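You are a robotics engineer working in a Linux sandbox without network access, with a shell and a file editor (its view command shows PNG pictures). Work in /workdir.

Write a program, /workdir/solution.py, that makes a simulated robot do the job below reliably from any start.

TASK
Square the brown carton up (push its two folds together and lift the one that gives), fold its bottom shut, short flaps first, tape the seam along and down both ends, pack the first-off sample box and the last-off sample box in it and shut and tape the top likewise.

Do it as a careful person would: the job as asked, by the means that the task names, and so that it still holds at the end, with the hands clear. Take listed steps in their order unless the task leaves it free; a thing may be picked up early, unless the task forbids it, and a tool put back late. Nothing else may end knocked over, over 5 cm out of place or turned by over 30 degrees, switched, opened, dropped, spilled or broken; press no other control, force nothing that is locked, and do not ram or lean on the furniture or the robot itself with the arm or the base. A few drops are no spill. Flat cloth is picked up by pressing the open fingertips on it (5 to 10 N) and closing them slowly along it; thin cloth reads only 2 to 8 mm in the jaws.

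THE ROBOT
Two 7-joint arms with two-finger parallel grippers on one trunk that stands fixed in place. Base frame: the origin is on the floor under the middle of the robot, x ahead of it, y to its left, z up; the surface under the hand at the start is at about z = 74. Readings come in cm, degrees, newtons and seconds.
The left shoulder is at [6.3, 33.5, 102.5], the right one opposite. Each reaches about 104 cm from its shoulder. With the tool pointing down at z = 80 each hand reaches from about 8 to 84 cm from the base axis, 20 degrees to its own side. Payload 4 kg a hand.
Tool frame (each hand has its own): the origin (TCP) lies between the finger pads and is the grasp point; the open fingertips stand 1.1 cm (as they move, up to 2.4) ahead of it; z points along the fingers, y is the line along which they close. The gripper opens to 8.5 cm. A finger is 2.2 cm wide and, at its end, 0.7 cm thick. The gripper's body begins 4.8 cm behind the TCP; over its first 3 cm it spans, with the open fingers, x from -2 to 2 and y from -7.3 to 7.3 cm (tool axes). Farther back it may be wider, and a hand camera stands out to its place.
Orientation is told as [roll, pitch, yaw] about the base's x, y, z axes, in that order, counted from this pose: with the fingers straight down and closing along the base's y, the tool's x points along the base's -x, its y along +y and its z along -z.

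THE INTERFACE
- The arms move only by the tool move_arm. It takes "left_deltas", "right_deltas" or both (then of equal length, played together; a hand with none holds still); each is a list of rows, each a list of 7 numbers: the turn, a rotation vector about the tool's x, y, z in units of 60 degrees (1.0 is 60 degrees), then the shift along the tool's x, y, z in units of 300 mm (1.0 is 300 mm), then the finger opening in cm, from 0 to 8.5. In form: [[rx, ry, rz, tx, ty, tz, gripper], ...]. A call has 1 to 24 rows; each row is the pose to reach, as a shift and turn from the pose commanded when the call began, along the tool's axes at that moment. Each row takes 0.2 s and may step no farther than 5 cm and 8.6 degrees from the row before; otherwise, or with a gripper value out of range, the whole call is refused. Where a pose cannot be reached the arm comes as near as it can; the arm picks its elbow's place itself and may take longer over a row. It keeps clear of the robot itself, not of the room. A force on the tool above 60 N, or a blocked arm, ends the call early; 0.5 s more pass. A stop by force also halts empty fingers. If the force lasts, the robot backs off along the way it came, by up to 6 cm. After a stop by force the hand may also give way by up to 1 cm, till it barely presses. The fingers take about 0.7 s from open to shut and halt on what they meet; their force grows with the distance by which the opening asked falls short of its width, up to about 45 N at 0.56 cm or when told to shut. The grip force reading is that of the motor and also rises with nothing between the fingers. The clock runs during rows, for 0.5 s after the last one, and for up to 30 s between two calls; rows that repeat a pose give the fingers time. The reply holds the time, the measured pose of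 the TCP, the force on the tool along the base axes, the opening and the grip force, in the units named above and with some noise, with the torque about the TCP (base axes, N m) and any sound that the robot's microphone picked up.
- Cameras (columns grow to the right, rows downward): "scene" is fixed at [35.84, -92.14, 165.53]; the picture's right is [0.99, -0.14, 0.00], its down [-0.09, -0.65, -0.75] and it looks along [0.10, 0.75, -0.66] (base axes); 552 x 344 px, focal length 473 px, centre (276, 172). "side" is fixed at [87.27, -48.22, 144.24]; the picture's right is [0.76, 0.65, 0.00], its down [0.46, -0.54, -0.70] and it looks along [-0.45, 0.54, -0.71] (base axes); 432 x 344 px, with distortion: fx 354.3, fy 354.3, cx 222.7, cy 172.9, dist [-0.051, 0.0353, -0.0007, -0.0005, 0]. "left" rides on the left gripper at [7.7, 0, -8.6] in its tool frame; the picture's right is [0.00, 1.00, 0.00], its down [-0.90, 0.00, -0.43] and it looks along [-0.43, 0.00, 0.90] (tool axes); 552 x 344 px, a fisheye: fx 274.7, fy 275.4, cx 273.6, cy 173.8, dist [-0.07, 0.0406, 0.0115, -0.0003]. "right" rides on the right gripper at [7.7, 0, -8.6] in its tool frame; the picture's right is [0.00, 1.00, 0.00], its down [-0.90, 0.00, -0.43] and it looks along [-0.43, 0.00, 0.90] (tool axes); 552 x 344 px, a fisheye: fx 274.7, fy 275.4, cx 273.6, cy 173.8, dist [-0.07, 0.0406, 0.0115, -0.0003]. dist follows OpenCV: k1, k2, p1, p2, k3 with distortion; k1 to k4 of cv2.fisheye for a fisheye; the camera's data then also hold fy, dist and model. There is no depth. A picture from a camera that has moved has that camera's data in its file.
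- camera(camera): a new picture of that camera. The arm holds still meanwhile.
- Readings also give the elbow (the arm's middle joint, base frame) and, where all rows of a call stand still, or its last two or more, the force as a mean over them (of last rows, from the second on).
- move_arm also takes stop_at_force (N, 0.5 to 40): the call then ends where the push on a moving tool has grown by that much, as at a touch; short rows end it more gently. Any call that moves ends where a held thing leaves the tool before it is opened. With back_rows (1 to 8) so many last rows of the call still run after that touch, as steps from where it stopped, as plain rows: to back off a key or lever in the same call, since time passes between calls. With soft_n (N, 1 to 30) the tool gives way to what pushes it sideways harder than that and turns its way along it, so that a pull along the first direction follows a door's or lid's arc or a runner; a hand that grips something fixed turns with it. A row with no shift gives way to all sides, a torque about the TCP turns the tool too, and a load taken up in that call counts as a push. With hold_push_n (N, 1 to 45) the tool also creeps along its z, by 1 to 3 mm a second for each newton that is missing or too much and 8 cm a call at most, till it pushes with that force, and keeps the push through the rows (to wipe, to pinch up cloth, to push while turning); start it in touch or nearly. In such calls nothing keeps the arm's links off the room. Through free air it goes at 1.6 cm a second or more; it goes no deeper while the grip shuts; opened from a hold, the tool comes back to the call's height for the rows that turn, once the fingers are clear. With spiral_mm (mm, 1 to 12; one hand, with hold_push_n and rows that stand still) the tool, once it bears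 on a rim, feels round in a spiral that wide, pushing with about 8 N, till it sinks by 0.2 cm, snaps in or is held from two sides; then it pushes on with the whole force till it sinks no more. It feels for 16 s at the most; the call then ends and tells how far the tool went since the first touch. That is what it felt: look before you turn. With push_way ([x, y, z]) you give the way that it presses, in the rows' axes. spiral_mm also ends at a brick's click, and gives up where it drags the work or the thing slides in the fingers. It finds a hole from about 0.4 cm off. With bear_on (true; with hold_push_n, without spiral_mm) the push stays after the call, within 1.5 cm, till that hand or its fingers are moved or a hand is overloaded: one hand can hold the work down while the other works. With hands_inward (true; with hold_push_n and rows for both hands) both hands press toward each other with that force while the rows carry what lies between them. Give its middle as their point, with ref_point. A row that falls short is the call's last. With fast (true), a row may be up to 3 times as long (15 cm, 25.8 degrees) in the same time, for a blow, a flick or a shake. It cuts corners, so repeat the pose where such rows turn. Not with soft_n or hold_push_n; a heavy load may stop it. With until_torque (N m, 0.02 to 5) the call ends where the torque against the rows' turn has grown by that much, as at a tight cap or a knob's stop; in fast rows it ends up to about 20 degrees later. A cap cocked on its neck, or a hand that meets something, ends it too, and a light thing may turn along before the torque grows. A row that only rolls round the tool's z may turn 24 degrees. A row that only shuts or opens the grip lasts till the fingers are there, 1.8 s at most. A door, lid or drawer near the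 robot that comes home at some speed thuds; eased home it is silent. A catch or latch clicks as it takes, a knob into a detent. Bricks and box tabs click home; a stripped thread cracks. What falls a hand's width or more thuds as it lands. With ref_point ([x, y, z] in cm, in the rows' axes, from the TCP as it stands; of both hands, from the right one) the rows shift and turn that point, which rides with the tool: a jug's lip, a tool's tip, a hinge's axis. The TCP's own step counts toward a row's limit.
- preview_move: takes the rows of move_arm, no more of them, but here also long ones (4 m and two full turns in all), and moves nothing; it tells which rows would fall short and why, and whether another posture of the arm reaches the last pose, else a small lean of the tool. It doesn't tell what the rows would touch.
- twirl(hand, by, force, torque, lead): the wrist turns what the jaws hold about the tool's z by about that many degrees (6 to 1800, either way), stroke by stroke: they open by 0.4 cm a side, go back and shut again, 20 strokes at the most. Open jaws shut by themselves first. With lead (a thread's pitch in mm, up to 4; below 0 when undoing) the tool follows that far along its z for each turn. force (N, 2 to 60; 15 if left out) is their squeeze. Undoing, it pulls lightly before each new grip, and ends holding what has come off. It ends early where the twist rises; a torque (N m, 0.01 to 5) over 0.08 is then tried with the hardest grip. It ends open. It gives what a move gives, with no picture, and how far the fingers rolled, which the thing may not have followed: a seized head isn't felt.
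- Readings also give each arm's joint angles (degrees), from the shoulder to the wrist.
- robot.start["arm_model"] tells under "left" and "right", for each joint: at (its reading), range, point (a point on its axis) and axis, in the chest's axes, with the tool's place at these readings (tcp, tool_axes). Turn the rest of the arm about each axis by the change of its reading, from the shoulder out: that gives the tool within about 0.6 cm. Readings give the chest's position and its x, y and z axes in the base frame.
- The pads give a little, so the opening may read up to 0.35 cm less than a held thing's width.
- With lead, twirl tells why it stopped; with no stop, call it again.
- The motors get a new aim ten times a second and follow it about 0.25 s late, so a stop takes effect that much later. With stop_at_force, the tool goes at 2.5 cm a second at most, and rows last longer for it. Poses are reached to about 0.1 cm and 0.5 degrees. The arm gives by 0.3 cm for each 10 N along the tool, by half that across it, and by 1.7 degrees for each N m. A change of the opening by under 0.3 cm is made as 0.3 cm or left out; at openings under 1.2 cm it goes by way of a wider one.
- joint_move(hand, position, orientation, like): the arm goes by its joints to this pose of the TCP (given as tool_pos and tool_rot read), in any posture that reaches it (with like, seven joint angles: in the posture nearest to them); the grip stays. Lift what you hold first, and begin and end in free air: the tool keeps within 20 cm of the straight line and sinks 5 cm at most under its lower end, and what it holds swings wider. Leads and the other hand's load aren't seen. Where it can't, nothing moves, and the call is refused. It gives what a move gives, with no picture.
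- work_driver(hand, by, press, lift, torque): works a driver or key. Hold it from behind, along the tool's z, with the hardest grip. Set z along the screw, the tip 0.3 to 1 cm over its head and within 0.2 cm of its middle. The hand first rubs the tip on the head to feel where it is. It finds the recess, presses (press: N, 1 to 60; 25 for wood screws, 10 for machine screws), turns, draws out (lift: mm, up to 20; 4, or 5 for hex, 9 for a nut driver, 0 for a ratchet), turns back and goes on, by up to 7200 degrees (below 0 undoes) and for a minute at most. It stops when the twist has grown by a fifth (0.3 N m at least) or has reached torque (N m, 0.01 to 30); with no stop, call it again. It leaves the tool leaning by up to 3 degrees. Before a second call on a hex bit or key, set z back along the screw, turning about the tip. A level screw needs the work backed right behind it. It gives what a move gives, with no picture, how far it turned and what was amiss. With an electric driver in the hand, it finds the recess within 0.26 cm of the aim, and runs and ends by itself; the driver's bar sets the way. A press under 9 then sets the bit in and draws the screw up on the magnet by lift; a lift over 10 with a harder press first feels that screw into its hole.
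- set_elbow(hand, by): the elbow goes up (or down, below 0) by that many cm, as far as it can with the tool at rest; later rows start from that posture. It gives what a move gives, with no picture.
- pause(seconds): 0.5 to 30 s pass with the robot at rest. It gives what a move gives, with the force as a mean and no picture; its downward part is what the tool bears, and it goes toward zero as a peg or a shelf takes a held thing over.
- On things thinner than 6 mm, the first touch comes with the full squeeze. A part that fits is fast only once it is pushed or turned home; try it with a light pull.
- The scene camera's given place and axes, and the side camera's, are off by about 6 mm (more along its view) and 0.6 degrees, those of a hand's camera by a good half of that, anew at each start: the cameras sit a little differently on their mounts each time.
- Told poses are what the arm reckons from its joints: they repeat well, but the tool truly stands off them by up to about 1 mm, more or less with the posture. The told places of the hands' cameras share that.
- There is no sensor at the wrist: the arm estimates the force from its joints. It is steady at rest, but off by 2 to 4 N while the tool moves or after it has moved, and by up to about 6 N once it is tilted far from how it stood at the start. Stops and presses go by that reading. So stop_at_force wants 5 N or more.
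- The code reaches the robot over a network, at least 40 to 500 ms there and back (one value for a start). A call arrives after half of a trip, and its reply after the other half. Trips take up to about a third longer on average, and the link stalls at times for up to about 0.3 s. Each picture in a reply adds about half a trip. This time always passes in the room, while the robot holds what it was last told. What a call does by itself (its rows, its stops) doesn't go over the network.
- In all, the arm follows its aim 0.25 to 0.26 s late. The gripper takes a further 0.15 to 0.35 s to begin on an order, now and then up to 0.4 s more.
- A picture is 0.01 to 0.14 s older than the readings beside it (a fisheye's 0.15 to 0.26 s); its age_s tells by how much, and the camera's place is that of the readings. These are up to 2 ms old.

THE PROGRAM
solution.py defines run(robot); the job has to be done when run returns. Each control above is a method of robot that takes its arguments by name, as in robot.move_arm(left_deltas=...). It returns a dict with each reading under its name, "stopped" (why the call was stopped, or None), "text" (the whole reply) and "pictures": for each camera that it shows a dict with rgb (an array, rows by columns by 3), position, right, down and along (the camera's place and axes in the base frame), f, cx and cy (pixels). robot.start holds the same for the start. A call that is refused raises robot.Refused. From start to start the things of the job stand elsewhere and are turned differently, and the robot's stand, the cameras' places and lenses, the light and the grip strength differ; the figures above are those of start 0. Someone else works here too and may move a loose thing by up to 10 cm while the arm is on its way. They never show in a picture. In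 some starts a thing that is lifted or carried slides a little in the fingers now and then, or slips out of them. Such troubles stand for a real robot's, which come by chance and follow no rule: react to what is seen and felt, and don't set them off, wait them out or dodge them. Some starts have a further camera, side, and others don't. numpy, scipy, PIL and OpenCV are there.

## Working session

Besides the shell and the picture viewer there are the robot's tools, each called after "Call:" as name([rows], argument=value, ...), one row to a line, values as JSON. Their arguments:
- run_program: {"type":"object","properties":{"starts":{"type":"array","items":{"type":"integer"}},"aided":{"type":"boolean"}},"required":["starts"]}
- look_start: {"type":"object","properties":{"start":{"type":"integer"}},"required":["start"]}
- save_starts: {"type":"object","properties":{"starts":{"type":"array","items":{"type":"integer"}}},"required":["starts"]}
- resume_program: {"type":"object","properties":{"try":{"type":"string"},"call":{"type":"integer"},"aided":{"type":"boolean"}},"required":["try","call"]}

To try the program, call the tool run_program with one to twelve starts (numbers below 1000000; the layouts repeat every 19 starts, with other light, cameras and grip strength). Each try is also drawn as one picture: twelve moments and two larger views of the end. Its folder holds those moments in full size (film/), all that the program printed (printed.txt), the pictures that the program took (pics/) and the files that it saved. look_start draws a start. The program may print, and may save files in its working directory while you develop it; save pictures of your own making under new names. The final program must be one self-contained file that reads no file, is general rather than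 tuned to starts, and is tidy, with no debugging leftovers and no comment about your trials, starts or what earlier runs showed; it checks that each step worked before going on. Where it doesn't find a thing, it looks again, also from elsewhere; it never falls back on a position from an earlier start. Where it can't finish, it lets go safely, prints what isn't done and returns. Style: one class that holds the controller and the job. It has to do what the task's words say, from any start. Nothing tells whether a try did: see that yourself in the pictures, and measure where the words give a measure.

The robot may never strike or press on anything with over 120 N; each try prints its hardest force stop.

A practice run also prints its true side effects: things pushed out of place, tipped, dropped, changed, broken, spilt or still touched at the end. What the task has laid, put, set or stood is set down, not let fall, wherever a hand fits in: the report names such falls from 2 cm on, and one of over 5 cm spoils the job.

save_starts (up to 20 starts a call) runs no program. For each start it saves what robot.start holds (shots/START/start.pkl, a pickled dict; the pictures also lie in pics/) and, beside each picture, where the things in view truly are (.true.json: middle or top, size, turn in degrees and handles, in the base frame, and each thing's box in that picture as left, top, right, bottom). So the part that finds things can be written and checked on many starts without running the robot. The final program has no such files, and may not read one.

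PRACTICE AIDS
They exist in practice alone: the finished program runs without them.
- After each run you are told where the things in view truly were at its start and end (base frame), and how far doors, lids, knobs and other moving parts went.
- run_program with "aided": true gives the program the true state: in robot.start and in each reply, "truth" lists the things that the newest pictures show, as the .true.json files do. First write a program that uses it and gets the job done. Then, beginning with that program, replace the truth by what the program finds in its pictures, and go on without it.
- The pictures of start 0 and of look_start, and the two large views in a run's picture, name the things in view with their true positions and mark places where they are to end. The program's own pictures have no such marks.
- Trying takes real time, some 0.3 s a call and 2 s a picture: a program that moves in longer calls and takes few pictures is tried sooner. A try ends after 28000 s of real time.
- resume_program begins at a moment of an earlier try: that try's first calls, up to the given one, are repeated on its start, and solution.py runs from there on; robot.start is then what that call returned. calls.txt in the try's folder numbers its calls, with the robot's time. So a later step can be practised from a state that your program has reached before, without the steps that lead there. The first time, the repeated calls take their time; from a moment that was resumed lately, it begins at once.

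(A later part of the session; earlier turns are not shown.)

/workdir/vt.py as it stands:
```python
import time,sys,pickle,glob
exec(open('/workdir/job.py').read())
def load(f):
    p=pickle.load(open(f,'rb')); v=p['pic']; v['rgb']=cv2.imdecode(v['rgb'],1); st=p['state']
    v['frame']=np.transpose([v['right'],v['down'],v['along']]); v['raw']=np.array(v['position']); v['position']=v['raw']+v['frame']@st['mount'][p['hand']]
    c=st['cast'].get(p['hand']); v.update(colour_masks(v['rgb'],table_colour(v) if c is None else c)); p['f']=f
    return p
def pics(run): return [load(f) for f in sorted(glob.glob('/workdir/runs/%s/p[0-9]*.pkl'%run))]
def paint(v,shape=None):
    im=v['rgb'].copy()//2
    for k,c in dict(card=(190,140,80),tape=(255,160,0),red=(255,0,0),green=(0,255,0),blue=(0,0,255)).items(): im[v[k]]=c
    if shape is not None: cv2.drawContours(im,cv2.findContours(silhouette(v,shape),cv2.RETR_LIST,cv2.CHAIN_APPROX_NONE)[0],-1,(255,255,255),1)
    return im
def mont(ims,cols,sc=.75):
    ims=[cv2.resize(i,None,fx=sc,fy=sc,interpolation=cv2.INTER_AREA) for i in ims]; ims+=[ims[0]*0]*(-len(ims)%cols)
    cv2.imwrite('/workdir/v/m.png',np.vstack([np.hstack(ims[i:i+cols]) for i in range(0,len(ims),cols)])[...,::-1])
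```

Call:
run_program(starts=[96,98,100,101,102,104,105,107,108,109,111,113])

```text
start 96: the program ran to its end; ended at 870 s after 388 calls; force stops 0; side effects: none; picture: runs/048_start96/film.png
truly, at the start (base frame, cm): brown carton middle [46.4, 3.7, 74.2], turned -125.0 degrees; first-off sample box middle [27.6, -16.5, 77.4], turned 121.0 degrees; brown carton inside top [42.7, 6.2, 81.3], turned -125.0 degrees; last-off sample box middle [38.4, 20.7, 77.4], turned 56.0 degrees; brown carton back top flap middle [45.6, -12.7, 75.1], turned to 0.0 degrees (shut 90.0, open 0.0); brown carton front top flap middle [53.5, -1.2, 74.2], turned to 0.0 degrees (shut 90.0, open 0.0); brown carton back wall middle [38.5, -7.8, 75.1], turned to 178.0 degrees (shut 90.0, open 0.0); brown carton left top flap middle [54.9, 1.5, 74.8], turned to 0.0 degrees (shut 90.0, open 0.0); leaflet middle [78.0, -7.1, 87.3], turned -91.0 degrees; brown carton left wall middle [48.1, 6.2, 74.8], turned to 2.0 degrees (shut 90.0, open 0.0); brown carton left bottom flap middle [41.3, 10.9, 74.8], turned to 0.0 degrees (shut 90.0, open 0.0); brown carton back bottom flap middle [31.4, -2.9, 75.1], turned to 0.0 degrees (shut 90.0, open 0.0); brown carton front bottom flap middle [39.3, 8.6, 74.2], turned to 0.0 degrees (shut 90.0, open 0.0); red tape gun middle [41.4, -50.5, 76.9], turned 16.0 degrees
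truly, at the end (base frame, cm): brown carton middle [46.6, -6.1, 79.2], turned -150.0 degrees; first-off sample box middle [46.9, 2.1, 78.1], turned 30.0 degrees; brown carton inside top [43.0, 0.1, 74.8], turned -150.0 degrees; last-off sample box middle [39.2, -2.1, 78.1], turned 30.0 degrees; brown carton right top flap middle [37.3, -3.2, 83.9], turned to 89.9 degrees (shut 90.0, open 0.0); brown carton left top flap middle [48.7, 3.4, 83.9], turned to 89.9 degrees (shut 90.0, open 0.0); brown carton front top flap middle [44.8, -3.0, 84.3], turned to 90.3 degrees (shut 90.0, open 0.0); brown carton back top flap middle [41.2, 3.2, 84.3], turned to 90.3 degrees (shut 90.0, open 0.0); brown carton left wall middle [51.8, 5.2, 79.2], turned to 89.8 degrees (shut 90.0, open 0.0); brown carton right wall middle [34.2, -5.0, 79.2], turned to 89.8 degrees (shut 90.0, open 0.0); brown carton back wall middle [39.4, 6.3, 79.2], turned to 90.2 degrees (shut 90.0, open 0.0); brown carton left bottom flap middle [48.7, 3.4, 74.5], turned to 89.7 degrees (shut 90.0, open 0.0); brown carton front bottom flap middle [44.8, -3.0, 74.2], turned to 90.0 degrees (shut 90.0, open 0.0); brown carton back bottom flap middle [41.2, 3.2, 74.2], turned to 90.0 degrees (shut 90.0, open 0.0); leaflet middle [78.0, -7.1, 87.3], turned -91.0 degrees
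truly, parts that move: brown carton back top flap turns from 90 (shut) to 0 (open) degrees: 0 at the start, -0.3 to 90.3 on the way, 90.3 at the end; brown carton front top flap turns from 90 (shut) to 0 (open) degrees: 0 at the start, -0.5 to 90.3 on the way, 90.3 at the end; brown carton back wall turns from 90 (shut) to 0 (open) degrees: 178 at the start, 45.4 to 178 on the way, 90.2 at the end; brown carton left top flap turns from 90 (shut) to 0 (open) degrees: 0 at the start, 0 to 104.6 on the way, 89.9 at the end; brown carton left wall turns from 90 (shut) to 0 (open) degrees: 2 at the start, 2 to 134.6 on the way, 89.8 at the end; brown carton left bottom flap turns from 90 (shut) to 0 (open) degrees: 0 at the start, 0 to 112.6 on the way, 89.7 at the end; brown carton back bottom flap turns from 90 (shut) to 0 (open) degrees: 0 at the start, 0 to 90.3 on the way, 90 at the end; brown carton front bottom flap turns from 90 (shut) to 0 (open) degrees: 0 at the start, -0.2 to 90.3 on the way, 90 at the end
The carton is packed and taped.

start 98: the program ran to its end; ended at 994 s after 406 calls; force stops 0; side effects: none; picture: runs/048_start98/film.png
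truly, at the start (base frame, cm): brown carton middle [43.5, 1.8, 74.2], turned -79.0 degrees; first-off sample box middle [33.0, 26.8, 77.4], turned 150.0 degrees; brown carton inside top [39.1, 0.9, 81.3], turned -79.0 degrees; last-off sample box middle [54.4, 23.0, 77.4], turned 91.0 degrees; brown carton back wall middle [46.2, -11.9, 75.1], turned to 178.0 degrees (shut 90.0, open 0.0); brown carton back top flap middle [54.7, -10.2, 75.1], turned to 0.0 degrees (shut 90.0, open 0.0); brown carton left wall middle [42.9, 4.8, 74.8], turned to 2.0 degrees (shut 90.0, open 0.0); brown carton right wall middle [46.8, -14.9, 74.4], turned to 2.0 degrees (shut 90.0, open 0.0); brown carton back bottom flap middle [37.8, -13.6, 75.1], turned to 0.0 degrees (shut 90.0, open 0.0); brown carton front top flap middle [51.9, 3.5, 74.2], turned to 0.0 degrees (shut 90.0, open 0.0); brown carton left top flap middle [50.9, 6.4, 74.8], turned to 0.0 degrees (shut 90.0, open 0.0); brown carton front bottom flap middle [35.0, 0.1, 74.2], turned to 0.0 degrees (shut 90.0, open 0.0); brown carton left bottom flap middle [34.8, 3.1, 74.8], turned to 0.0 degrees (shut 90.0, open 0.0); brown carton right bottom flap middle [38.7, -16.5, 74.4], turned to -0.0 degrees (shut 90.0, open 0.0); leaflet middle [75.4, -3.9, 87.3], turned -91.0 degrees; red tape gun middle [42.9, -39.1, 76.9], turned 19.0 degrees
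truly, at the end (base frame, cm): brown carton middle [46.7, -6.1, 79.2], turned -150.0 degrees; brown carton inside top [43.1, 0.1, 74.8], turned -150.0 degrees; last-off sample box middle [39.7, -2.0, 78.1], turned -150.0 degrees; brown carton left top flap middle [48.8, 3.4, 83.9], turned to 90.0 degrees (shut 90.0, open 0.0); brown carton right top flap middle [37.4, -3.3, 83.9], turned to 90.0 degrees (shut 90.0, open 0.0); brown carton back top flap middle [41.3, 3.2, 84.3], turned to 90.3 degrees (shut 90.0, open 0.0); brown carton front top flap middle [44.9, -3.1, 84.3], turned to 90.3 degrees (shut 90.0, open 0.0); brown carton left wall middle [51.9, 5.2, 79.2], turned to 89.8 degrees (shut 90.0, open 0.0); brown carton right wall middle [34.3, -5.0, 79.2], turned to 89.8 degrees (shut 90.0, open 0.0); brown carton back wall middle [39.5, 6.3, 79.2], turned to 90.2 degrees (shut 90.0, open 0.0); brown carton left bottom flap middle [48.8, 3.4, 74.5], turned to 89.7 degrees (shut 90.0, open 0.0); brown carton right bottom flap middle [37.4, -3.3, 74.5], turned to 89.7 degrees (shut 90.0, open 0.0); brown carton back bottom flap middle [41.3, 3.2, 74.2], turned to 90.0 degrees (shut 90.0, open 0.0); brown carton front bottom flap middle [44.9, -3.0, 74.2], turned to 90.0 degrees (shut 90.0, open 0.0); leaflet middle [75.4, -3.9, 87.3], turned -91.0 degrees; red tape gun middle [43.3, -38.9, 76.9], turned 19.0 degrees
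truly, parts that move: brown carton back wall turns from 90 (shut) to 0 (open) degrees: 178 at the start, 45.8 to 178 on the way, 90.2 at the end; brown carton back top flap turns from 90 (shut) to 0 (open) degrees: 0 at the start, -0.1 to 90.3 on the way, 90.3 at the end; brown carton left wall turns from 90 (shut) to 0 (open) degrees: 2 at the start, 2 to 134.2 on the way, 89.8 at the end; brown carton right wall turns from 90 (shut) to 0 (open) degrees: 2 at the start, 2 to 134.2 on the way, 89.8 at the end; brown carton back bottom flap turns from 90 (shut) to 0 (open) degrees: 0 at the start, 0 to 90.3 on the way, 90 at the end; brown carton front top flap turns from 90 (shut) to 0 (open) degrees: 0 at the start, -0.2 to 90.3 on the way, 90.3 at the end; brown carton left top flap turns from 90 (shut) to 0 (open) degrees: 0 at the start, 0 to 105.6 on the way, 90 at the end; brown carton front bottom flap turns from 90 (shut) to 0 (open) degrees: 0 at the start, -0.4 to 90.3 on the way, 90 at the end
The carton is packed and taped.

start 100: the program ran to its end; ended at 952 s after 414 calls; force stops 0; side effects: none; picture: runs/048_start100/film.png
truly, at the start (base frame, cm): brown carton middle [38.8, 1.1, 74.2], turned -84.0 degrees; first-off sample box middle [28.3, 19.4, 77.4], turned -178.0 degrees; brown carton inside top [34.4, 0.6, 81.3], turned -84.0 degrees; last-off sample box middle [54.0, 26.7, 77.4], turned -103.0 degrees; brown carton back top flap middle [48.9, -11.9, 75.1], turned to 0.0 degrees (shut 90.0, open 0.0); brown carton back wall middle [40.3, -12.8, 75.1], turned to 178.0 degrees (shut 90.0, open 0.0); brown carton right wall middle [40.6, -15.8, 74.4], turned to 2.0 degrees (shut 90.0, open 0.0); brown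 carton front top flap middle [47.4, 2.0, 74.2], turned to 0.0 degrees (shut 90.0, open 0.0); brown carton left top flap middle [46.7, 5.0, 74.8], turned to 0.0 degrees (shut 90.0, open 0.0); brown carton left wall middle [38.5, 4.1, 74.8], turned to 2.0 degrees (shut 90.0, open 0.0); brown carton back bottom flap middle [31.7, -13.7, 75.1], turned to 0.0 degrees (shut 90.0, open 0.0); brown carton right bottom flap middle [32.4, -16.7, 74.4], turned to -0.0 degrees (shut 90.0, open 0.0); brown carton front bottom flap middle [30.2, 0.2, 74.2], turned to 0.0 degrees (shut 90.0, open 0.0); brown carton left bottom flap middle [30.3, 3.2, 74.8], turned to 0.0 degrees (shut 90.0, open 0.0); red tape gun middle [44.3, -30.2, 76.9], turned 27.0 degrees; leaflet middle [75.8, -1.1, 87.3], turned -91.0 degrees
truly, at the end (base frame, cm): brown carton middle [46.9, -6.1, 79.2], turned -149.0 degrees; first-off sample box middle [47.0, 2.3, 78.1], turned 31.0 degrees; brown carton inside top [43.3, 0.0, 74.8], turned -149.0 degrees; last-off sample box middle [39.8, -2.0, 78.1], turned -149.0 degrees; brown carton left top flap middle [49.0, 3.4, 83.9], turned to 89.8 degrees (shut 90.0, open 0.0); brown carton right top flap middle [37.6, -3.3, 83.9], turned to 89.8 degrees (shut 90.0, open 0.0); brown carton back top flap middle [41.4, 3.1, 84.3], turned to 90.1 degrees (shut 90.0, open 0.0); brown carton front top flap middle [45.1, -3.1, 84.3], turned to 90.1 degrees (shut 90.0, open 0.0); brown carton right wall middle [34.5, -5.1, 79.2], turned to 89.7 degrees (shut 90.0, open 0.0); brown carton left wall middle [52.0, 5.2, 79.2], turned to 89.7 degrees (shut 90.0, open 0.0); brown carton back wall middle [39.6, 6.2, 79.2], turned to 90.3 degrees (shut 90.0, open 0.0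); brown carton left bottom flap middle [49.0, 3.4, 74.5], turned to 89.7 degrees (shut 90.0, open 0.0); brown carton back bottom flap middle [41.4, 3.1, 74.2], turned to 90.0 degrees (shut 90.0, open 0.0); brown carton front bottom flap middle [45.1, -3.1, 74.2], turned to 90.0 degrees (shut 90.0, open 0.0); red tape gun middle [44.4, -30.2, 76.9], turned 27.0 degrees; leaflet middle [75.8, -1.1, 87.3], turned -91.0 degrees
truly, parts that move: brown carton back top flap turns from 90 (shut) to 0 (open) degrees: 0 at the start, 0 to 90.1 on the way, 90.1 at the end; brown carton back wall turns from 90 (shut) to 0 (open) degrees: 178 at the start, 45.3 to 178 on the way, 90.3 at the end; brown carton right wall turns from 90 (shut) to 0 (open) degrees: 2 at the start, 2 to 134.7 on the way, 89.7 at the end; brown carton front top flap turns from 90 (shut) to 0 (open) degrees: 0 at the start, 0 to 90.2 on the way, 90.1 at the end; brown carton left top flap turns from 90 (shut) to 0 (open) degrees: 0 at the start, 0 to 104.5 on the way, 89.8 at the end; brown carton left wall turns from 90 (shut) to 0 (open) degrees: 2 at the start, 2 to 134.7 on the way, 89.7 at the end; brown carton back bottom flap turns from 90 (shut) to 0 (open) degrees: 0 at the start, 0 to 90.3 on the way, 90 at the end; brown carton right bottom flap turns from 90 (shut) to 0 (open) degrees: -0 at the start, -0 to 113.7 on the way, 89.7 at the end
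The carton is packed and taped.

start 101: the program ran to its end; ended at 883 s after 385 calls; force stops 0; side effects: none; picture: runs/048_start101/film.png
truly, at the start (base frame, cm): brown carton middle [45.0, -9.0, 74.2], turned -90.0 degrees; first-off sample box middle [48.2, 18.7, 77.4], turned 88.0 degrees; brown carton inside top [40.5, -9.0, 81.3], turned -90.0 degrees; last-off sample box middle [53.6, 8.2, 77.4], turned -99.0 degrees; brown carton back top flap middle [53.6, -23.0, 75.1], turned to 0.0 degrees (shut 90.0, open 0.0); brown carton back wall middle [45.0, -23.0, 75.1], turned to 178.0 degrees (shut 90.0, open 0.0); brown carton right wall middle [45.0, -26.0, 74.4], turned to 2.0 degrees (shut 90.0, open 0.0); brown carton front top flap middle [53.6, -9.0, 74.2], turned to 0.0 degrees (shut 90.0, open 0.0); brown carton back bottom flap middle [36.4, -23.0, 75.1], turned to 0.0 degrees (shut 90.0, open 0.0); brown carton left top flap middle [53.2, -6.0, 74.8], turned to 0.0 degrees (shut 90.0, open 0.0); brown carton left wall middle [45.0, -6.0, 74.8], turned to 2.0 degrees (shut 90.0, open 0.0); brown carton right bottom flap middle [36.8, -26.0, 74.4], turned to -0.0 degrees (shut 90.0, open 0.0); brown carton front bottom flap middle [36.4, -9.0, 74.2], turned to 0.0 degrees (shut 90.0, open 0.0); brown carton left bottom flap middle [36.8, -6.0, 74.8], turned to 0.0 degrees (shut 90.0, open 0.0); leaflet middle [78.9, -16.0, 87.3], turned -90.0 degrees; red tape gun middle [46.4, -49.6, 76.9], turned 10.0 degrees
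truly, at the end (base frame, cm): brown carton middle [46.9, -6.2, 79.2], turned -150.0 degrees; first-off sample box middle [46.7, 2.1, 78.1], turned -150.0 degrees; brown carton inside top [43.3, 0.0, 74.8], turned -150.0 degrees; last-off sample box middle [39.9, -2.1, 78.1], turned -150.0 degrees; brown carton right top flap middle [37.6, -3.4, 83.9], turned to 90.0 degrees (shut 90.0, open 0.0); brown carton left top flap middle [49.0, 3.3, 83.9], turned to 90.0 degrees (shut 90.0, open 0.0); brown carton back top flap middle [41.5, 3.1, 84.3], turned to 90.3 degrees (shut 90.0, open 0.0); brown carton front top flap middle [45.1, -3.1, 84.3], turned to 90.3 degrees (shut 90.0, open 0.0); brown carton right wall middle [34.5, -5.1, 79.2], turned to 89.8 degrees (shut 90.0, open 0.0); brown carton left wall middle [52.1, 5.1, 79.2], turned to 89.8 degrees (shut 90.0, open 0.0); brown carton back wall middle [39.7, 6.2, 79.2], turned to 90.2 degrees (shut 90.0, open 0.0); brown carton left bottom flap middle [49.0, 3.3, 74.5], turned to 89.7 degrees (shut 90.0, open 0.0); brown carton back bottom flap middle [41.5, 3.1, 74.2], turned to 90.0 degrees (shut 90.0, open 0.0); brown carton front bottom flap middle [45.1, -3.1, 74.2], turned to 90.0 degrees (shut 90.0, open 0.0); leaflet middle [78.9, -16.0, 87.3], turned -90.0 degrees
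truly, parts that move: brown carton back top flap turns from 90 (shut) to 0 (open) degrees: 0 at the start, -0.4 to 90.3 on the way, 90.3 at the end; brown carton back wall turns from 90 (shut) to 0 (open) degrees: 178 at the start, 45.9 to 178 on the way, 90.2 at the end; brown carton right wall turns from 90 (shut) to 0 (open) degrees: 2 at the start, 2 to 134.1 on the way, 89.8 at the end; brown carton front top flap turns from 90 (shut) to 0 (open) degrees: 0 at the start, -0.6 to 90.3 on the way, 90.3 at the end; brown carton back bottom flap turns from 90 (shut) to 0 (open) degrees: 0 at the start, 0 to 90.3 on the way, 90 at the end; brown carton left top flap turns from 90 (shut) to 0 (open) degrees: 0 at the start, 0 to 104.9 on the way, 90 at the end; brown carton left wall turns from 90 (shut) to 0 (open) degrees: 2 at the start, 2 to 134.1 on the way, 89.8 at the end; brown carton right bottom flap turns from 90 (shut) to 0 (open) degrees: -0 at the start, -0 to 112.3 on the way, 89.7 at the end
The carton is packed and taped.

start 102: the program ran to its end; ended at 862 s after 388 calls; force stops 0; side effects: none; picture: runs/048_start102/film.png
truly, at the start (base frame, cm): brown carton middle [44.9, -10.6, 74.2], turned -111.0 degrees; first-off sample box middle [49.4, 7.4, 77.4], turned -138.0 degrees; brown carton inside top [40.7, -8.9, 81.3], turned -111.0 degrees; last-off sample box middle [35.8, 7.7, 77.4], turned 58.0 degrees; brown carton back top flap middle [47.9, -26.7, 75.1], turned to 0.0 degrees (shut 90.0, open 0.0); brown carton right top flap middle [46.5, -29.4, 74.4], turned to -0.0 degrees (shut 90.0, open 0.0); brown carton back wall middle [39.9, -23.6, 75.1], turned to 178.0 degrees (shut 90.0, open 0.0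); brown carton front top flap middle [52.9, -13.7, 74.2], turned to 0.0 degrees (shut 90.0, open 0.0); brown carton right wall middle [38.8, -26.4, 74.4], turned to 2.0 degrees (shut 90.0, open 0.0); brown carton left top flap middle [53.7, -10.7, 74.8], turned to 0.0 degrees (shut 90.0, open 0.0); brown carton left wall middle [46.0, -7.7, 74.8], turned to 2.0 degrees (shut 90.0, open 0.0); red tape gun middle [47.2, -47.9, 76.9], turned 4.0 degrees; brown carton back bottom flap middle [31.8, -20.5, 75.1], turned to 0.0 degrees (shut 90.0, open 0.0); brown carton right bottom flap middle [31.1, -23.4, 74.4], turned to -0.0 degrees (shut 90.0, open 0.0); leaflet middle [77.4, -10.8, 87.3], turned -94.0 degrees; brown carton front bottom flap middle [36.8, -7.4, 74.2], turned to 0.0 degrees (shut 90.0, open 0.0)
truly, at the end (base frame, cm): brown carton middle [46.6, -6.3, 79.2], turned -150.0 degrees; first-off sample box middle [46.5, 2.0, 78.1], turned 30.0 degrees; brown carton inside top [43.0, 0.0, 74.8], turned -150.0 degrees; last-off sample box middle [39.2, -2.1, 78.1], turned 30.0 degrees; brown carton left top flap middle [48.7, 3.3, 83.9], turned to 90.0 degrees (shut 90.0, open 0.0); brown carton right top flap middle [37.2, -3.3, 83.9], turned to 90.0 degrees (shut 90.0, open 0.0); brown carton back top flap middle [41.1, 3.1, 84.3], turned to 90.3 degrees (shut 90.0, open 0.0); brown carton front top flap middle [44.8, -3.2, 84.3], turned to 90.3 degrees (shut 90.0, open 0.0); brown carton left wall middle [51.8, 5.1, 79.2], turned to 89.8 degrees (shut 90.0, open 0.0); brown carton right wall middle [34.1, -5.1, 79.2], turned to 89.8 degrees (shut 90.0, open 0.0); brown carton back wall middle [39.4, 6.2, 79.2], turned to 90.2 degrees (shut 90.0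, open 0.0); brown carton left bottom flap middle [48.7, 3.3, 74.5], turned to 89.7 degrees (shut 90.0, open 0.0); brown carton back bottom flap middle [41.1, 3.1, 74.2], turned to 90.0 degrees (shut 90.0, open 0.0); brown carton front bottom flap middle [44.8, -3.2, 74.2], turned to 90.0 degrees (shut 90.0, open 0.0); leaflet middle [77.4, -10.8, 87.3], turned -94.0 degrees
truly, parts that move: brown carton back top flap turns from 90 (shut) to 0 (open) degrees: 0 at the start, -0.5 to 90.3 on the way, 90.3 at the end; brown carton right top flap turns from 90 (shut) to 0 (open) degrees: -0 at the start, -0 to 105.4 on the way, 90 at the end; brown carton back wall turns from 90 (shut) to 0 (open) degrees: 178 at the start, 45 to 178 on the way, 90.2 at the end; brown carton front top flap turns from 90 (shut) to 0 (open) degrees: 0 at the start, 0 to 90.3 on the way, 90.3 at the end; brown carton right wall turns from 90 (shut) to 0 (open) degrees: 2 at the start, 2 to 135 on the way, 89.8 at the end; brown carton left top flap turns from 90 (shut) to 0 (open) degrees: 0 at the start, 0 to 106 on the way, 90 at the end; brown carton left wall turns from 90 (shut) to 0 (open) degrees: 2 at the start, 2 to 135 on the way, 89.8 at the end; brown carton back bottom flap turns from 90 (shut) to 0 (open) degrees: 0 at the start, 0 to 90.3 on the way, 90 at the end
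The carton is packed and taped.

start 104: the program ran to its end; ended at 857 s after 382 calls; force stops 0; side effects: none; picture: runs/048_start104/film.png
truly, at the start (base frame, cm): brown carton middle [52.9, -16.2, 74.2], turned -66.0 degrees; first-off sample box middle [43.9, 2.0, 77.4], turned 9.0 degrees; brown carton inside top [48.8, -18.0, 81.3], turned -66.0 degrees; last-off sample box middle [37.9, 14.2, 77.4], turned 147.0 degrees; brown carton back bottom flap middle [50.8, -32.5, 75.1], turned to 0.0 degrees (shut 90.0, open 0.0); brown carton right bottom flap middle [52.4, -35.1, 74.4], turned to -0.0 degrees (shut 90.0, open 0.0); brown carton front bottom flap middle [45.0, -19.7, 74.2], turned to 0.0 degrees (shut 90.0, open 0.0); brown carton back wall middle [58.7, -28.9, 75.1], turned to 178.0 degrees (shut 90.0, open 0.0); brown carton left bottom flap middle [44.2, -16.8, 74.8], turned to 0.0 degrees (shut 90.0, open 0.0); brown carton right wall middle [59.9, -31.7, 74.4], turned to 2.0 degrees (shut 90.0, open 0.0); brown carton left wall middle [51.7, -13.4, 74.8], turned to 2.0 degrees (shut 90.0, open 0.0); brown carton back top flap middle [66.5, -25.4, 75.1], turned to 0.0 degrees (shut 90.0, open 0.0); red tape gun middle [50.6, -55.3, 76.9], turned -10.0 degrees; brown carton right top flap middle [67.4, -28.3, 74.4], turned to -0.0 degrees (shut 90.0, open 0.0); brown carton front top flap middle [60.8, -12.6, 74.2], turned to 0.0 degrees (shut 90.0, open 0.0); brown carton left top flap middle [59.2, -10.0, 74.8], turned to 0.0 degrees (shut 90.0, open 0.0)
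truly, at the end (base frame, cm): brown carton middle [46.6, -6.2, 79.2], turned -150.0 degrees; first-off sample box middle [46.4, 2.1, 78.1], turned -150.0 degrees; last-off sample box middle [39.4, -2.1, 78.1], turned -150.0 degrees; brown carton left top flap middle [48.7, 3.4, 83.9], turned to 90.0 degrees (shut 90.0, open 0.0); brown carton right top flap middle [37.3, -3.3, 83.9], turned to 90.0 degrees (shut 90.0, open 0.0); brown carton back top flap middle [41.2, 3.2, 84.3], turned to 90.3 degrees (shut 90.0, open 0.0); brown carton front top flap middle [44.8, -3.1, 84.3], turned to 90.3 degrees (shut 90.0, open 0.0); brown carton left wall middle [51.8, 5.2, 79.2], turned to 89.8 degrees (shut 90.0, open 0.0); brown carton right wall middle [34.2, -5.1, 79.2], turned to 89.8 degrees (shut 90.0, open 0.0); brown carton back wall middle [39.4, 6.2, 79.2], turned to 90.2 degrees (shut 90.0, open 0.0); brown carton left bottom flap middle [48.7, 3.4, 74.5], turned to 89.7 degrees (shut 90.0, open 0.0); brown carton back bottom flap middle [41.2, 3.2, 74.2], turned to 90.0 degrees (shut 90.0, open 0.0); brown carton front bottom flap middle [44.8, -3.1, 74.2], turned to 90.0 degrees (shut 90.0, open 0.0)
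truly, parts that move: brown carton back bottom flap turns from 90 (shut) to 0 (open) degrees: 0 at the start, 0 to 90.3 on the way, 90 at the end; brown carton right bottom flap turns from 90 (shut) to 0 (open) degrees: -0 at the start, -0 to 112 on the way, 89.7 at the end; brown carton front bottom flap turns from 90 (shut) to 0 (open) degrees: 0 at the start, -0.1 to 90.3 on the way, 90 at the end; brown carton back wall turns from 90 (shut) to 0 (open) degrees: 178 at the start, 45 to 178 on the way, 90.2 at the end; brown carton left bottom flap turns from 90 (shut) to 0 (open) degrees: 0 at the start, 0 to 112.7 on the way, 89.7 at the end; brown carton right wall turns from 90 (shut) to 0 (open) degrees: 2 at the start, 2 to 135 on the way, 89.8 at the end; brown carton left wall turns from 90 (shut) to 0 (open) degrees: 2 at the start, 2 to 135 on the way, 89.8 at the end; brown carton back top flap turns from 90 (shut) to 0 (open) degrees: 0 at the start, 0 to 90.3 on the way, 90.3 at the end
The carton is packed and taped.

start 105: the program ran to its end; ended at 881 s after 390 calls; force stops 0; side effects: none; picture: runs/048_start105/film.png
truly, at the start (base frame, cm): brown carton middle [39.4, -13.2, 74.2], turned -80.0 degrees; first-off sample box middle [49.5, 3.8, 77.4], turned -112.0 degrees; brown carton inside top [35.0, -13.9, 81.3], turned -80.0 degrees; last-off sample box middle [36.1, 14.5, 77.4], turned -124.0 degrees; brown carton back top flap middle [50.3, -25.4, 75.1], turned to 0.0 degrees (shut 90.0, open 0.0); brown carton back wall middle [41.8, -26.9, 75.1], turned to 178.0 degrees (shut 90.0, open 0.0); brown carton right wall middle [42.4, -29.9, 74.4], turned to 2.0 degrees (shut 90.0, open 0.0); brown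 carton front top flap middle [47.9, -11.6, 74.2], turned to 0.0 degrees (shut 90.0, open 0.0); brown carton left top flap middle [46.9, -8.7, 74.8], turned to 0.0 degrees (shut 90.0, open 0.0); leaflet middle [73.5, -13.6, 87.3], turned -79.0 degrees; brown carton left wall middle [38.8, -10.2, 74.8], turned to 2.0 degrees (shut 90.0, open 0.0); brown carton back bottom flap middle [33.3, -28.5, 75.1], turned to 0.0 degrees (shut 90.0, open 0.0); brown carton right bottom flap middle [34.2, -31.3, 74.4], turned to -0.0 degrees (shut 90.0, open 0.0); brown carton front bottom flap middle [30.9, -14.7, 74.2], turned to 0.0 degrees (shut 90.0, open 0.0); brown carton left bottom flap middle [30.7, -11.6, 74.8], turned to 0.0 degrees (shut 90.0, open 0.0); red tape gun middle [59.0, -52.9, 76.9], turned 6.0 degrees
truly, at the end (base frame, cm): brown carton middle [46.9, -6.2, 79.2], turned -150.0 degrees; first-off sample box middle [46.9, 2.1, 78.1], turned 30.0 degrees; brown carton inside top [43.3, 0.0, 74.8], turned -150.0 degrees; last-off sample box middle [39.5, -2.1, 78.1], turned -150.0 degrees; brown carton left top flap middle [49.0, 3.3, 83.9], turned to 90.0 degrees (shut 90.0, open 0.0); brown carton right top flap middle [37.5, -3.3, 83.9], turned to 90.0 degrees (shut 90.0, open 0.0); brown carton back top flap middle [41.4, 3.1, 84.3], turned to 90.3 degrees (shut 90.0, open 0.0); brown carton front top flap middle [45.1, -3.1, 84.3], turned to 90.3 degrees (shut 90.0, open 0.0); brown carton left wall middle [52.1, 5.1, 79.2], turned to 89.7 degrees (shut 90.0, open 0.0); brown carton right wall middle [34.4, -5.1, 79.2], turned to 89.7 degrees (shut 90.0, open 0.0); brown carton back wall middle [39.6, 6.2, 79.2], turned to 90.3 degrees (shut 90.0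, open 0.0); brown carton left bottom flap middle [49.0, 3.3, 74.5], turned to 89.7 degrees (shut 90.0, open 0.0); brown carton back bottom flap middle [41.4, 3.1, 74.2], turned to 90.0 degrees (shut 90.0, open 0.0); brown carton front bottom flap middle [45.1, -3.1, 74.2], turned to 90.0 degrees (shut 90.0, open 0.0); leaflet middle [73.5, -13.6, 87.3], turned -79.0 degrees
truly, parts that move: brown carton back top flap turns from 90 (shut) to 0 (open) degrees: 0 at the start, -0.5 to 90.3 on the way, 90.3 at the end; brown carton back wall turns from 90 (shut) to 0 (open) degrees: 178 at the start, 45.4 to 178 on the way, 90.3 at the end; brown carton right wall turns from 90 (shut) to 0 (open) degrees: 2 at the start, 2 to 134.6 on the way, 89.7 at the end; brown carton front top flap turns from 90 (shut) to 0 (open) degrees: 0 at the start, 0 to 90.3 on the way, 90.3 at the end; brown carton left top flap turns from 90 (shut) to 0 (open) degrees: 0 at the start, 0 to 105.2 on the way, 90 at the end; brown carton left wall turns from 90 (shut) to 0 (open) degrees: 2 at the start, 2 to 134.6 on the way, 89.7 at the end; brown carton back bottom flap turns from 90 (shut) to 0 (open) degrees: 0 at the start, 0 to 90.3 on the way, 90 at the end; brown carton right bottom flap turns from 90 (shut) to 0 (open) degrees: -0 at the start, -0 to 112.4 on the way, 89.7 at the end
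The carton is packed and taped.

start 107: the program ran to its end; ended at 1028 s after 458 calls; force stops 0; side effects: none; picture: runs/048_start107/film.png
truly, at the start (base frame, cm): brown carton middle [39.8, -17.6, 74.2], turned -76.0 degrees; first-off sample box middle [59.1, 4.6, 77.4], turned -118.0 degrees; brown carton inside top [35.4, -18.7, 81.3], turned -76.0 degrees; last-off sample box middle [44.7, 11.2, 77.4], turned -127.0 degrees; leaflet middle [68.3, -25.1, 87.3], turned -77.0 degrees; brown carton right top flap middle [51.9, -32.1, 74.4], turned to -0.0 degrees (shut 90.0, open 0.0); brown carton back top flap middle [51.6, -29.1, 75.1], turned to 0.0 degrees (shut 90.0, open 0.0); brown carton right wall middle [43.9, -34.1, 74.4], turned to 2.0 degrees (shut 90.0, open 0.0); brown carton back wall middle [43.2, -31.2, 75.1], turned to 178.0 degrees (shut 90.0, open 0.0); red tape gun middle [41.3, -57.0, 76.9], turned 5.0 degrees; brown carton right bottom flap middle [35.9, -36.1, 74.4], turned to -0.0 degrees (shut 90.0, open 0.0); brown carton back bottom flap middle [34.8, -33.3, 75.1], turned to 0.0 degrees (shut 90.0, open 0.0); brown carton front top flap middle [48.1, -15.5, 74.2], turned to 0.0 degrees (shut 90.0, open 0.0); brown carton left top flap middle [47.0, -12.7, 74.8], turned to 0.0 degrees (shut 90.0, open 0.0); brown carton left wall middle [39.0, -14.7, 74.8], turned to 2.0 degrees (shut 90.0, open 0.0); brown carton front bottom flap middle [31.4, -19.7, 74.2], turned to 0.0 degrees (shut 90.0, open 0.0)
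truly, at the end (base frame, cm): brown carton middle [41.6, -6.2, 79.2], turned -150.0 degrees; first-off sample box middle [41.5, 2.0, 78.1], turned 30.0 degrees; brown carton inside top [38.0, 0.0, 74.8], turned -150.0 degrees; last-off sample box middle [34.6, -2.1, 78.1], turned -150.0 degrees; brown carton right top flap middle [32.3, -3.3, 83.9], turned to 90.0 degrees (shut 90.0, open 0.0); brown carton left top flap middle [43.7, 3.3, 83.9], turned to 90.0 degrees (shut 90.0, open 0.0); brown carton front top flap middle [39.8, -3.1, 84.3], turned to 90.3 degrees (shut 90.0, open 0.0); brown carton back top flap middle [36.2, 3.1, 84.3], turned to 90.3 degrees (shut 90.0, open 0.0); brown carton right wall middle [29.2, -5.1, 79.2], turned to 89.7 degrees (shut 90.0, open 0.0); brown carton left wall middle [46.8, 5.1, 79.2], turned to 89.7 degrees (shut 90.0, open 0.0); brown carton back wall middle [34.4, 6.2, 79.2], turned to 90.3 degrees (shut 90.0, open 0.0); brown carton right bottom flap middle [32.3, -3.3, 74.5], turned to 89.7 degrees (shut 90.0, open 0.0); brown carton left bottom flap middle [43.7, 3.3, 74.5], turned to 89.7 degrees (shut 90.0, open 0.0); brown carton front bottom flap middle [39.8, -3.1, 74.2], turned to 90.0 degrees (shut 90.0, open 0.0); brown carton back bottom flap middle [36.2, 3.1, 74.2], turned to 90.0 degrees (shut 90.0, open 0.0); leaflet middle [68.3, -25.1, 87.3], turned -77.0 degrees
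truly, parts that move: brown carton right top flap turns from 90 (shut) to 0 (open) degrees: -0 at the start, -0 to 106.2 on the way, 90 at the end; brown carton back top flap turns from 90 (shut) to 0 (open) degrees: 0 at the start, 0 to 90.3 on the way, 90.3 at the end; brown carton right wall turns from 90 (shut) to 0 (open) degrees: 2 at the start, 2 to 134.9 on the way, 89.7 at the end; brown carton back wall turns from 90 (shut) to 0 (open) degrees: 178 at the start, 45.1 to 178 on the way, 90.3 at the end; brown carton right bottom flap turns from 90 (shut) to 0 (open) degrees: -0 at the start, -0 to 112.7 on the way, 89.7 at the end; brown carton back bottom flap turns from 90 (shut) to 0 (open) degrees: 0 at the start, 0 to 90.3 on the way, 90 at the end; brown carton front top flap turns from 90 (shut) to 0 (open) degrees: 0 at the start, -0.1 to 90.3 on the way, 90.3 at the end; brown carton left top flap turns from 90 (shut) to 0 (open) degrees: 0 at the start, 0 to 106 on the way, 90 at the end
While trying to pack the first-off sample box: the first-off sample box is not in the fingers.
The carton is packed and taped.

start 108: the program ran to its end; ended at 983 s after 388 calls; force stops 0; side effects: none; picture: runs/048_start108/film.png
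truly, at the start (base frame, cm): brown carton middle [34.2, -24.0, 74.2], turned -17.0 degrees; first-off sample box middle [47.2, 10.7, 77.4], turned -61.0 degrees; brown carton inside top [32.8, -28.3, 81.3], turned -17.0 degrees; last-off sample box middle [52.3, -4.2, 77.4], turned 137.0 degrees; brown carton back bottom flap middle [44.9, -36.5, 75.1], turned to 0.0 degrees (shut 90.0, open 0.0); brown carton right bottom flap middle [47.9, -37.0, 74.4], turned to -0.0 degrees (shut 90.0, open 0.0); brown carton back wall middle [47.5, -28.3, 75.1], turned to 178.0 degrees (shut 90.0, open 0.0); brown carton front bottom flap middle [31.6, -32.3, 74.2], turned to 0.0 degrees (shut 90.0, open 0.0); red tape gun middle [43.8, -57.1, 76.9], turned -5.0 degrees; brown carton left bottom flap middle [28.8, -31.0, 74.8], turned to 0.0 degrees (shut 90.0, open 0.0); brown carton left top flap middle [33.8, -15.3, 74.8], turned to 0.0 degrees (shut 90.0, open 0.0); brown carton front top flap middle [36.8, -15.8, 74.2], turned to 0.0 degrees (shut 90.0, open 0.0); brown carton left wall middle [31.3, -23.1, 74.8], turned to 2.0 degrees (shut 90.0, open 0.0); brown carton back top flap middle [50.1, -20.0, 75.1], turned to 0.0 degrees (shut 90.0, open 0.0); brown carton right top flap middle [52.9, -21.3, 74.4], turned to -0.0 degrees (shut 90.0, open 0.0); leaflet middle [73.2, -20.2, 87.3], turned -90.0 degrees
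truly, at the end (base frame, cm): brown carton middle [46.6, -6.4, 79.2], turned -150.0 degrees; first-off sample box middle [46.3, 1.7, 78.1], turned -150.0 degrees; brown carton inside top [43.0, -0.1, 74.8], turned -150.0 degrees; last-off sample box middle [39.5, -2.1, 78.1], turned -150.0 degrees; brown carton right top flap middle [37.2, -3.5, 83.9], turned to 89.7 degrees (shut 90.0, open 0.0); brown carton left top flap middle [48.7, 3.2, 83.9], turned to 89.7 degrees (shut 90.0, open 0.0); brown carton front top flap middle [44.8, -3.3, 84.3], turned to 90.1 degrees (shut 90.0, open 0.0); brown carton back top flap middle [41.1, 3.0, 84.3], turned to 90.1 degrees (shut 90.0, open 0.0); brown carton right wall middle [34.1, -5.2, 79.2], turned to 89.8 degrees (shut 90.0, open 0.0); brown carton left wall middle [51.8, 5.0, 79.2], turned to 89.8 degrees (shut 90.0, open 0.0); brown carton back wall middle [39.3, 6.1, 79.2], turned to 90.2 degrees (shut 90.0, open 0.0); brown carton left bottom flap middle [48.7, 3.2, 74.5], turned to 89.7 degrees (shut 90.0, open 0.0); brown carton front bottom flap middle [44.8, -3.3, 74.2], turned to 90.0 degrees (shut 90.0, open 0.0); brown carton back bottom flap middle [41.1, 3.0, 74.2], turned to 90.0 degrees (shut 90.0, open 0.0); leaflet middle [73.2, -20.2, 87.3], turned -90.0 degrees
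truly, parts that move: brown carton back bottom flap turns from 90 (shut) to 0 (open) degrees: 0 at the start, 0 to 90.3 on the way, 90 at the end; brown carton right bottom flap turns from 90 (shut) to 0 (open) degrees: -0 at the start, -0 to 114.6 on the way, 89.7 at the end; brown carton back wall turns from 90 (shut) to 0 (open) degrees: 178 at the start, 45 to 178 on the way, 90.2 at the end; brown carton front bottom flap turns from 90 (shut) to 0 (open) degrees: 0 at the start, -0.5 to 90.3 on the way, 90 at the end; brown carton left bottom flap turns from 90 (shut) to 0 (open) degrees: 0 at the start, 0 to 112.6 on the way, 89.7 at the end; brown carton left top flap turns from 90 (shut) to 0 (open) degrees: 0 at the start, 0 to 103 on the way, 89.7 at the end; brown carton front top flap turns from 90 (shut) to 0 (open) degrees: 0 at the start, -0.9 to 90.1 on the way, 90.1 at the end; brown carton left wall turns from 90 (shut) to 0 (open) degrees: 2 at the start, 2 to 135 on the way, 89.8 at the end
The carton is packed and taped.

start 109: the program ran to its end; ended at 869 s after 387 calls; force stops 0; side effects: none; picture: runs/048_start109/film.png
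truly, at the start (base frame, cm): brown carton middle [51.1, -7.4, 74.2], turned -96.0 degrees; first-off sample box middle [40.2, 11.1, 77.4], turned 1.0 degrees; brown carton inside top [46.7, -6.9, 81.3], turned -96.0 degrees; last-off sample box middle [55.5, 20.7, 77.4], turned 162.0 degrees; brown carton back bottom flap middle [41.1, -20.4, 75.1], turned to 0.0 degrees (shut 90.0, open 0.0); brown carton back wall middle [49.7, -21.3, 75.1], turned to 178.0 degrees (shut 90.0, open 0.0); brown carton front bottom flap middle [42.5, -6.5, 74.2], turned to 0.0 degrees (shut 90.0, open 0.0); brown carton left bottom flap middle [43.2, -3.5, 74.8], turned to 0.0 degrees (shut 90.0, open 0.0); brown carton left wall middle [51.4, -4.4, 74.8], turned to 2.0 degrees (shut 90.0, open 0.0); brown carton back top flap middle [58.3, -22.2, 75.1], turned to 0.0 degrees (shut 90.0, open 0.0); brown carton front top flap middle [59.7, -8.2, 74.2], turned to 0.0 degrees (shut 90.0, open 0.0); brown carton left top flap middle [59.6, -5.2, 74.8], turned to 0.0 degrees (shut 90.0, open 0.0); leaflet middle [76.2, -5.7, 87.3], turned -102.0 degrees
truly, at the end (base frame, cm): brown carton middle [46.7, -6.4, 79.2], turned -150.0 degrees; first-off sample box middle [46.7, 2.0, 78.1], turned -150.0 degrees; brown carton inside top [43.1, -0.2, 74.8], turned -150.0 degrees; last-off sample box middle [39.7, -2.2, 78.1], turned -150.0 degrees; brown carton right top flap middle [37.4, -3.5, 83.9], turned to 90.0 degrees (shut 90.0, open 0.0); brown carton left top flap middle [48.8, 3.2, 83.9], turned to 90.0 degrees (shut 90.0, open 0.0); brown carton back top flap middle [41.3, 3.0, 84.3], turned to 90.3 degrees (shut 90.0, open 0.0); brown carton front top flap middle [44.9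, -3.3, 84.3], turned to 90.3 degrees (shut 90.0, open 0.0); brown carton right wall middle [34.3, -5.3, 79.2], turned to 89.8 degrees (shut 90.0, open 0.0); brown carton left wall middle [51.9, 5.0, 79.2], turned to 89.8 degrees (shut 90.0, open 0.0); brown carton back wall middle [39.5, 6.0, 79.2], turned to 90.2 degrees (shut 90.0, open 0.0); brown carton left bottom flap middle [48.8, 3.2, 74.5], turned to 89.7 degrees (shut 90.0, open 0.0); brown carton back bottom flap middle [41.3, 3.0, 74.2], turned to 90.0 degrees (shut 90.0, open 0.0); brown carton front bottom flap middle [44.9, -3.3, 74.2], turned to 90.0 degrees (shut 90.0, open 0.0); leaflet middle [76.2, -5.7, 87.3], turned -102.0 degrees
truly, parts that move: brown carton back bottom flap turns from 90 (shut) to 0 (open) degrees: 0 at the start, 0 to 90.3 on the way, 90 at the end; brown carton back wall turns from 90 (shut) to 0 (open) degrees: 178 at the start, 46 to 178 on the way, 90.2 at the end; brown carton front bottom flap turns from 90 (shut) to 0 (open) degrees: 0 at the start, -0.3 to 90.3 on the way, 90 at the end; brown carton left bottom flap turns from 90 (shut) to 0 (open) degrees: 0 at the start, 0 to 113.2 on the way, 89.7 at the end; brown carton left wall turns from 90 (shut) to 0 (open) degrees: 2 at the start, 2 to 134 on the way, 89.8 at the end; brown carton back top flap turns from 90 (shut) to 0 (open) degrees: 0 at the start, -0.3 to 90.3 on the way, 90.3 at the end; brown carton front top flap turns from 90 (shut) to 0 (open) degrees: 0 at the start, -0.2 to 90.3 on the way, 90.3 at the end; brown carton left top flap turns from 90 (shut) to 0 (open) degrees: 0 at the start, 0 to 104.1 on the way, 90 at the end
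The carton is packed and taped.

start 111: the program ran to its end; ended at 984 s after 388 calls; force stops 0; side effects: none; picture: runs/048_start111/film.png
truly, at the start (base frame, cm): brown carton middle [52.4, -9.6, 74.2], turned -82.0 degrees; first-off sample box middle [51.1, 8.9, 77.4], turned -48.0 degrees; brown carton inside top [48.0, -10.2, 81.3], turned -82.0 degrees; last-off sample box middle [33.7, 4.4, 77.4], turned 169.0 degrees; brown carton back bottom flap middle [45.8, -24.6, 75.1], turned to 0.0 degrees (shut 90.0, open 0.0); brown carton front bottom flap middle [43.8, -10.8, 74.2], turned to 0.0 degrees (shut 90.0, open 0.0); brown carton left bottom flap middle [43.8, -7.7, 74.8], turned to 0.0 degrees (shut 90.0, open 0.0); brown carton back wall middle [54.4, -23.4, 75.1], turned to 178.0 degrees (shut 90.0, open 0.0); brown carton right wall middle [54.8, -26.4, 74.4], turned to 2.0 degrees (shut 90.0, open 0.0); brown carton left wall middle [52.0, -6.6, 74.8], turned to 2.0 degrees (shut 90.0, open 0.0); red tape gun middle [43.7, -42.8, 76.9], turned 9.0 degrees; brown carton back top flap middle [62.9, -22.2, 75.1], turned to 0.0 degrees (shut 90.0, open 0.0); brown carton right top flap middle [62.9, -25.2, 74.4], turned to -0.0 degrees (shut 90.0, open 0.0); brown carton front top flap middle [60.9, -8.3, 74.2], turned to 0.0 degrees (shut 90.0, open 0.0); brown carton left top flap middle [60.1, -5.4, 74.8], turned to 0.0 degrees (shut 90.0, open 0.0)
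truly, at the end (base frame, cm): brown carton middle [47.0, -6.0, 79.2], turned -149.0 degrees; first-off sample box middle [47.0, 2.3, 78.1], turned -150.0 degrees; brown carton inside top [43.3, 0.2, 74.8], turned -149.0 degrees; last-off sample box middle [39.7, -2.0, 78.1], turned -150.0 degrees; brown carton left top flap middle [49.0, 3.6, 83.9], turned to 90.0 degrees (shut 90.0, open 0.0); brown carton right top flap middle [37.6, -3.1, 83.9], turned to 90.0 degrees (shut 90.0, open 0.0); brown carton back top flap middle [41.5, 3.3, 84.3], turned to 90.3 degrees (shut 90.0, open 0.0); brown carton front top flap middle [45.2, -2.9, 84.3], turned to 90.3 degrees (shut 90.0, open 0.0); brown carton left wall middle [52.1, 5.4, 79.2], turned to 89.8 degrees (shut 90.0, open 0.0); brown carton right wall middle [34.5, -5.0, 79.2], turned to 89.8 degrees (shut 90.0, open 0.0); brown carton back wall middle [39.6, 6.4, 79.2], turned to 90.2 degrees (shut 90.0, open 0.0); brown carton left bottom flap middle [49.0, 3.6, 74.5], turned to 89.7 degrees (shut 90.0, open 0.0); brown carton back bottom flap middle [41.5, 3.3, 74.2], turned to 90.0 degrees (shut 90.0, open 0.0); brown carton front bottom flap middle [45.2, -2.9, 74.2], turned to 90.0 degrees (shut 90.0, open 0.0); leaflet middle [77.7, -7.2, 87.3], turned -85.0 degrees; red tape gun middle [43.7, -42.7, 76.9], turned 9.0 degrees
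truly, parts that move: brown carton back bottom flap turns from 90 (shut) to 0 (open) degrees: 0 at the start, 0 to 90.3 on the way, 90 at the end; brown carton front bottom flap turns from 90 (shut) to 0 (open) degrees: 0 at the start, -0.6 to 90.3 on the way, 90 at the end; brown carton left bottom flap turns from 90 (shut) to 0 (open) degrees: 0 at the start, 0 to 113.5 on the way, 89.7 at the end; brown carton back wall turns from 90 (shut) to 0 (open) degrees: 178 at the start, 45 to 178 on the way, 90.2 at the end; brown carton right wall turns from 90 (shut) to 0 (open) degrees: 2 at the start, 2 to 135 on the way, 89.8 at the end; brown carton left wall turns from 90 (shut) to 0 (open) degrees: 2 at the start, 2 to 135 on the way, 89.8 at the end; brown carton back top flap turns from 90 (shut) to 0 (open) degrees: 0 at the start, 0 to 90.3 on the way, 90.3 at the end; brown carton right top flap turns from 90 (shut) to 0 (open) degrees: -0 at the start, -0 to 103.9 on the way, 90 at the end
The carton is packed and taped.

start 113: the program ran to its end; ended at 1494 s after 654 calls; force stops 0; side effects: none; picture: runs/048_start113/film.png
truly, at the start (base frame, cm): brown carton middle [46.2, -22.8, 74.2], turned -111.0 degrees; first-off sample box middle [45.6, -2.3, 77.4], turned 12.0 degrees; brown carton inside top [42.1, -21.2, 81.3], turned -111.0 degrees; last-off sample box middle [55.7, 0.7, 77.4], turned -97.0 degrees; brown carton back top flap middle [49.3, -39.0, 75.1], turned to 0.0 degrees (shut 90.0, open 0.0); brown carton back wall middle [41.2, -35.9, 75.1], turned to 178.0 degrees (shut 90.0, open 0.0); brown carton right wall middle [40.1, -38.7, 74.4], turned to 2.0 degrees (shut 90.0, open 0.0); brown carton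 back bottom flap middle [33.2, -32.8, 75.1], turned to 0.0 degrees (shut 90.0, open 0.0); red tape gun middle [53.8, -58.5, 76.9], turned 2.0 degrees; brown carton front top flap middle [54.3, -25.9, 74.2], turned to 0.0 degrees (shut 90.0, open 0.0); brown carton left top flap middle [55.0, -23.0, 74.8], turned to 0.0 degrees (shut 90.0, open 0.0); brown carton left wall middle [47.3, -20.0, 74.8], turned to 2.0 degrees (shut 90.0, open 0.0); brown carton front bottom flap middle [38.2, -19.7, 74.2], turned to 0.0 degrees (shut 90.0, open 0.0); brown carton left bottom flap middle [39.6, -17.1, 74.8], turned to 0.0 degrees (shut 90.0, open 0.0); leaflet middle [84.6, -26.2, 87.3], turned -89.0 degrees
truly, at the end (base frame, cm): brown carton middle [46.6, -6.2, 79.2], turned -150.0 degrees; first-off sample box middle [46.6, 2.0, 78.1], turned -149.0 degrees; brown carton inside top [43.0, 0.0, 74.8], turned -150.0 degrees; last-off sample box middle [39.5, -2.3, 78.1], turned -149.0 degrees; brown carton left top flap middle [48.7, 3.3, 83.9], turned to 90.0 degrees (shut 90.0, open 0.0); brown carton right top flap middle [37.3, -3.4, 83.9], turned to 90.0 degrees (shut 90.0, open 0.0); brown carton back top flap middle [41.2, 3.1, 84.3], turned to 90.3 degrees (shut 90.0, open 0.0); brown carton front top flap middle [44.8, -3.1, 84.3], turned to 90.3 degrees (shut 90.0, open 0.0); brown carton left wall middle [51.8, 5.1, 79.2], turned to 89.9 degrees (shut 90.0, open 0.0); brown carton right wall middle [34.2, -5.1, 79.2], turned to 89.9 degrees (shut 90.0, open 0.0); brown carton back wall middle [39.4, 6.2, 79.2], turned to 90.1 degrees (shut 90.0, open 0.0); brown carton left bottom flap middle [48.7, 3.3, 74.5], turned to 89.7 degrees (shut 90.0, open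 0.0); brown carton back bottom flap middle [41.2, 3.1, 74.2], turned to 90.0 degrees (shut 90.0, open 0.0); brown carton front bottom flap middle [44.8, -3.1, 74.2], turned to 90.0 degrees (shut 90.0, open 0.0)
truly, parts that move: brown carton back top flap turns from 90 (shut) to 0 (open) degrees: 0 at the start, 0 to 90.3 on the way, 90.3 at the end; brown carton back wall turns from 90 (shut) to 0 (open) degrees: 178 at the start, 45 to 178 on the way, 90.1 at the end; brown carton right wall turns from 90 (shut) to 0 (open) degrees: 2 at the start, 2 to 135 on the way, 89.9 at the end; brown carton back bottom flap turns from 90 (shut) to 0 (open) degrees: 0 at the start, 0 to 90.3 on the way, 90 at the end; brown carton front top flap turns from 90 (shut) to 0 (open) degrees: 0 at the start, -0.2 to 90.3 on the way, 90.3 at the end; brown carton left top flap turns from 90 (shut) to 0 (open) degrees: 0 at the start, 0 to 104.8 on the way, 90 at the end; brown carton left wall turns from 90 (shut) to 0 (open) degrees: 2 at the start, 2 to 135 on the way, 89.9 at the end; brown carton front bottom flap turns from 90 (shut) to 0 (open) degrees: 0 at the start, -0.6 to 90.3 on the way, 90 at the end
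While trying to move the boxes out of the way: the last-off sample box is not in the fingers.
While trying to move the boxes out of the way: the last-off sample box is not in the fingers.
While trying to tape the bottom: the tape gun has slid in the fingers.
While trying to tape the bottom: the tape gun is not in the fingers.
While trying to pack the first-off sample box: the first-off sample box is not in the fingers.
While trying to tape the top: the tape gun has slid in the fingers.
The carton is packed and taped.
```

```bash
cd /workdir && ./tp2.py 048_ && cp v/m.png v/strips048.png && python3 - <<'E'
import cv2,glob,numpy as np
ims=[]
for d in sorted(glob.glob('/workdir/runs/048_*')):
    im=cv2.imread(d+'/film.png')[400:600,960:1280].copy(); cv2.putText(im,d.split('start')[-1],(270,190),0,.6,(0,255,255),2); ims.append(im)
cv2.imwrite('/workdir/v/ends048.png',np.vstack([np.hstack(ims[i:i+4]) for i in (0,4,8)]))
E
ls runs/048_start98/film
```

```text
00_0s.png
01_52s.png
02_87s.png
03_110s.png
04_155s.png
05_219s.png
06_312s.png
07_442s.png
08_613s.png
09_722s.png
10_852s.png
11_994s.png
```

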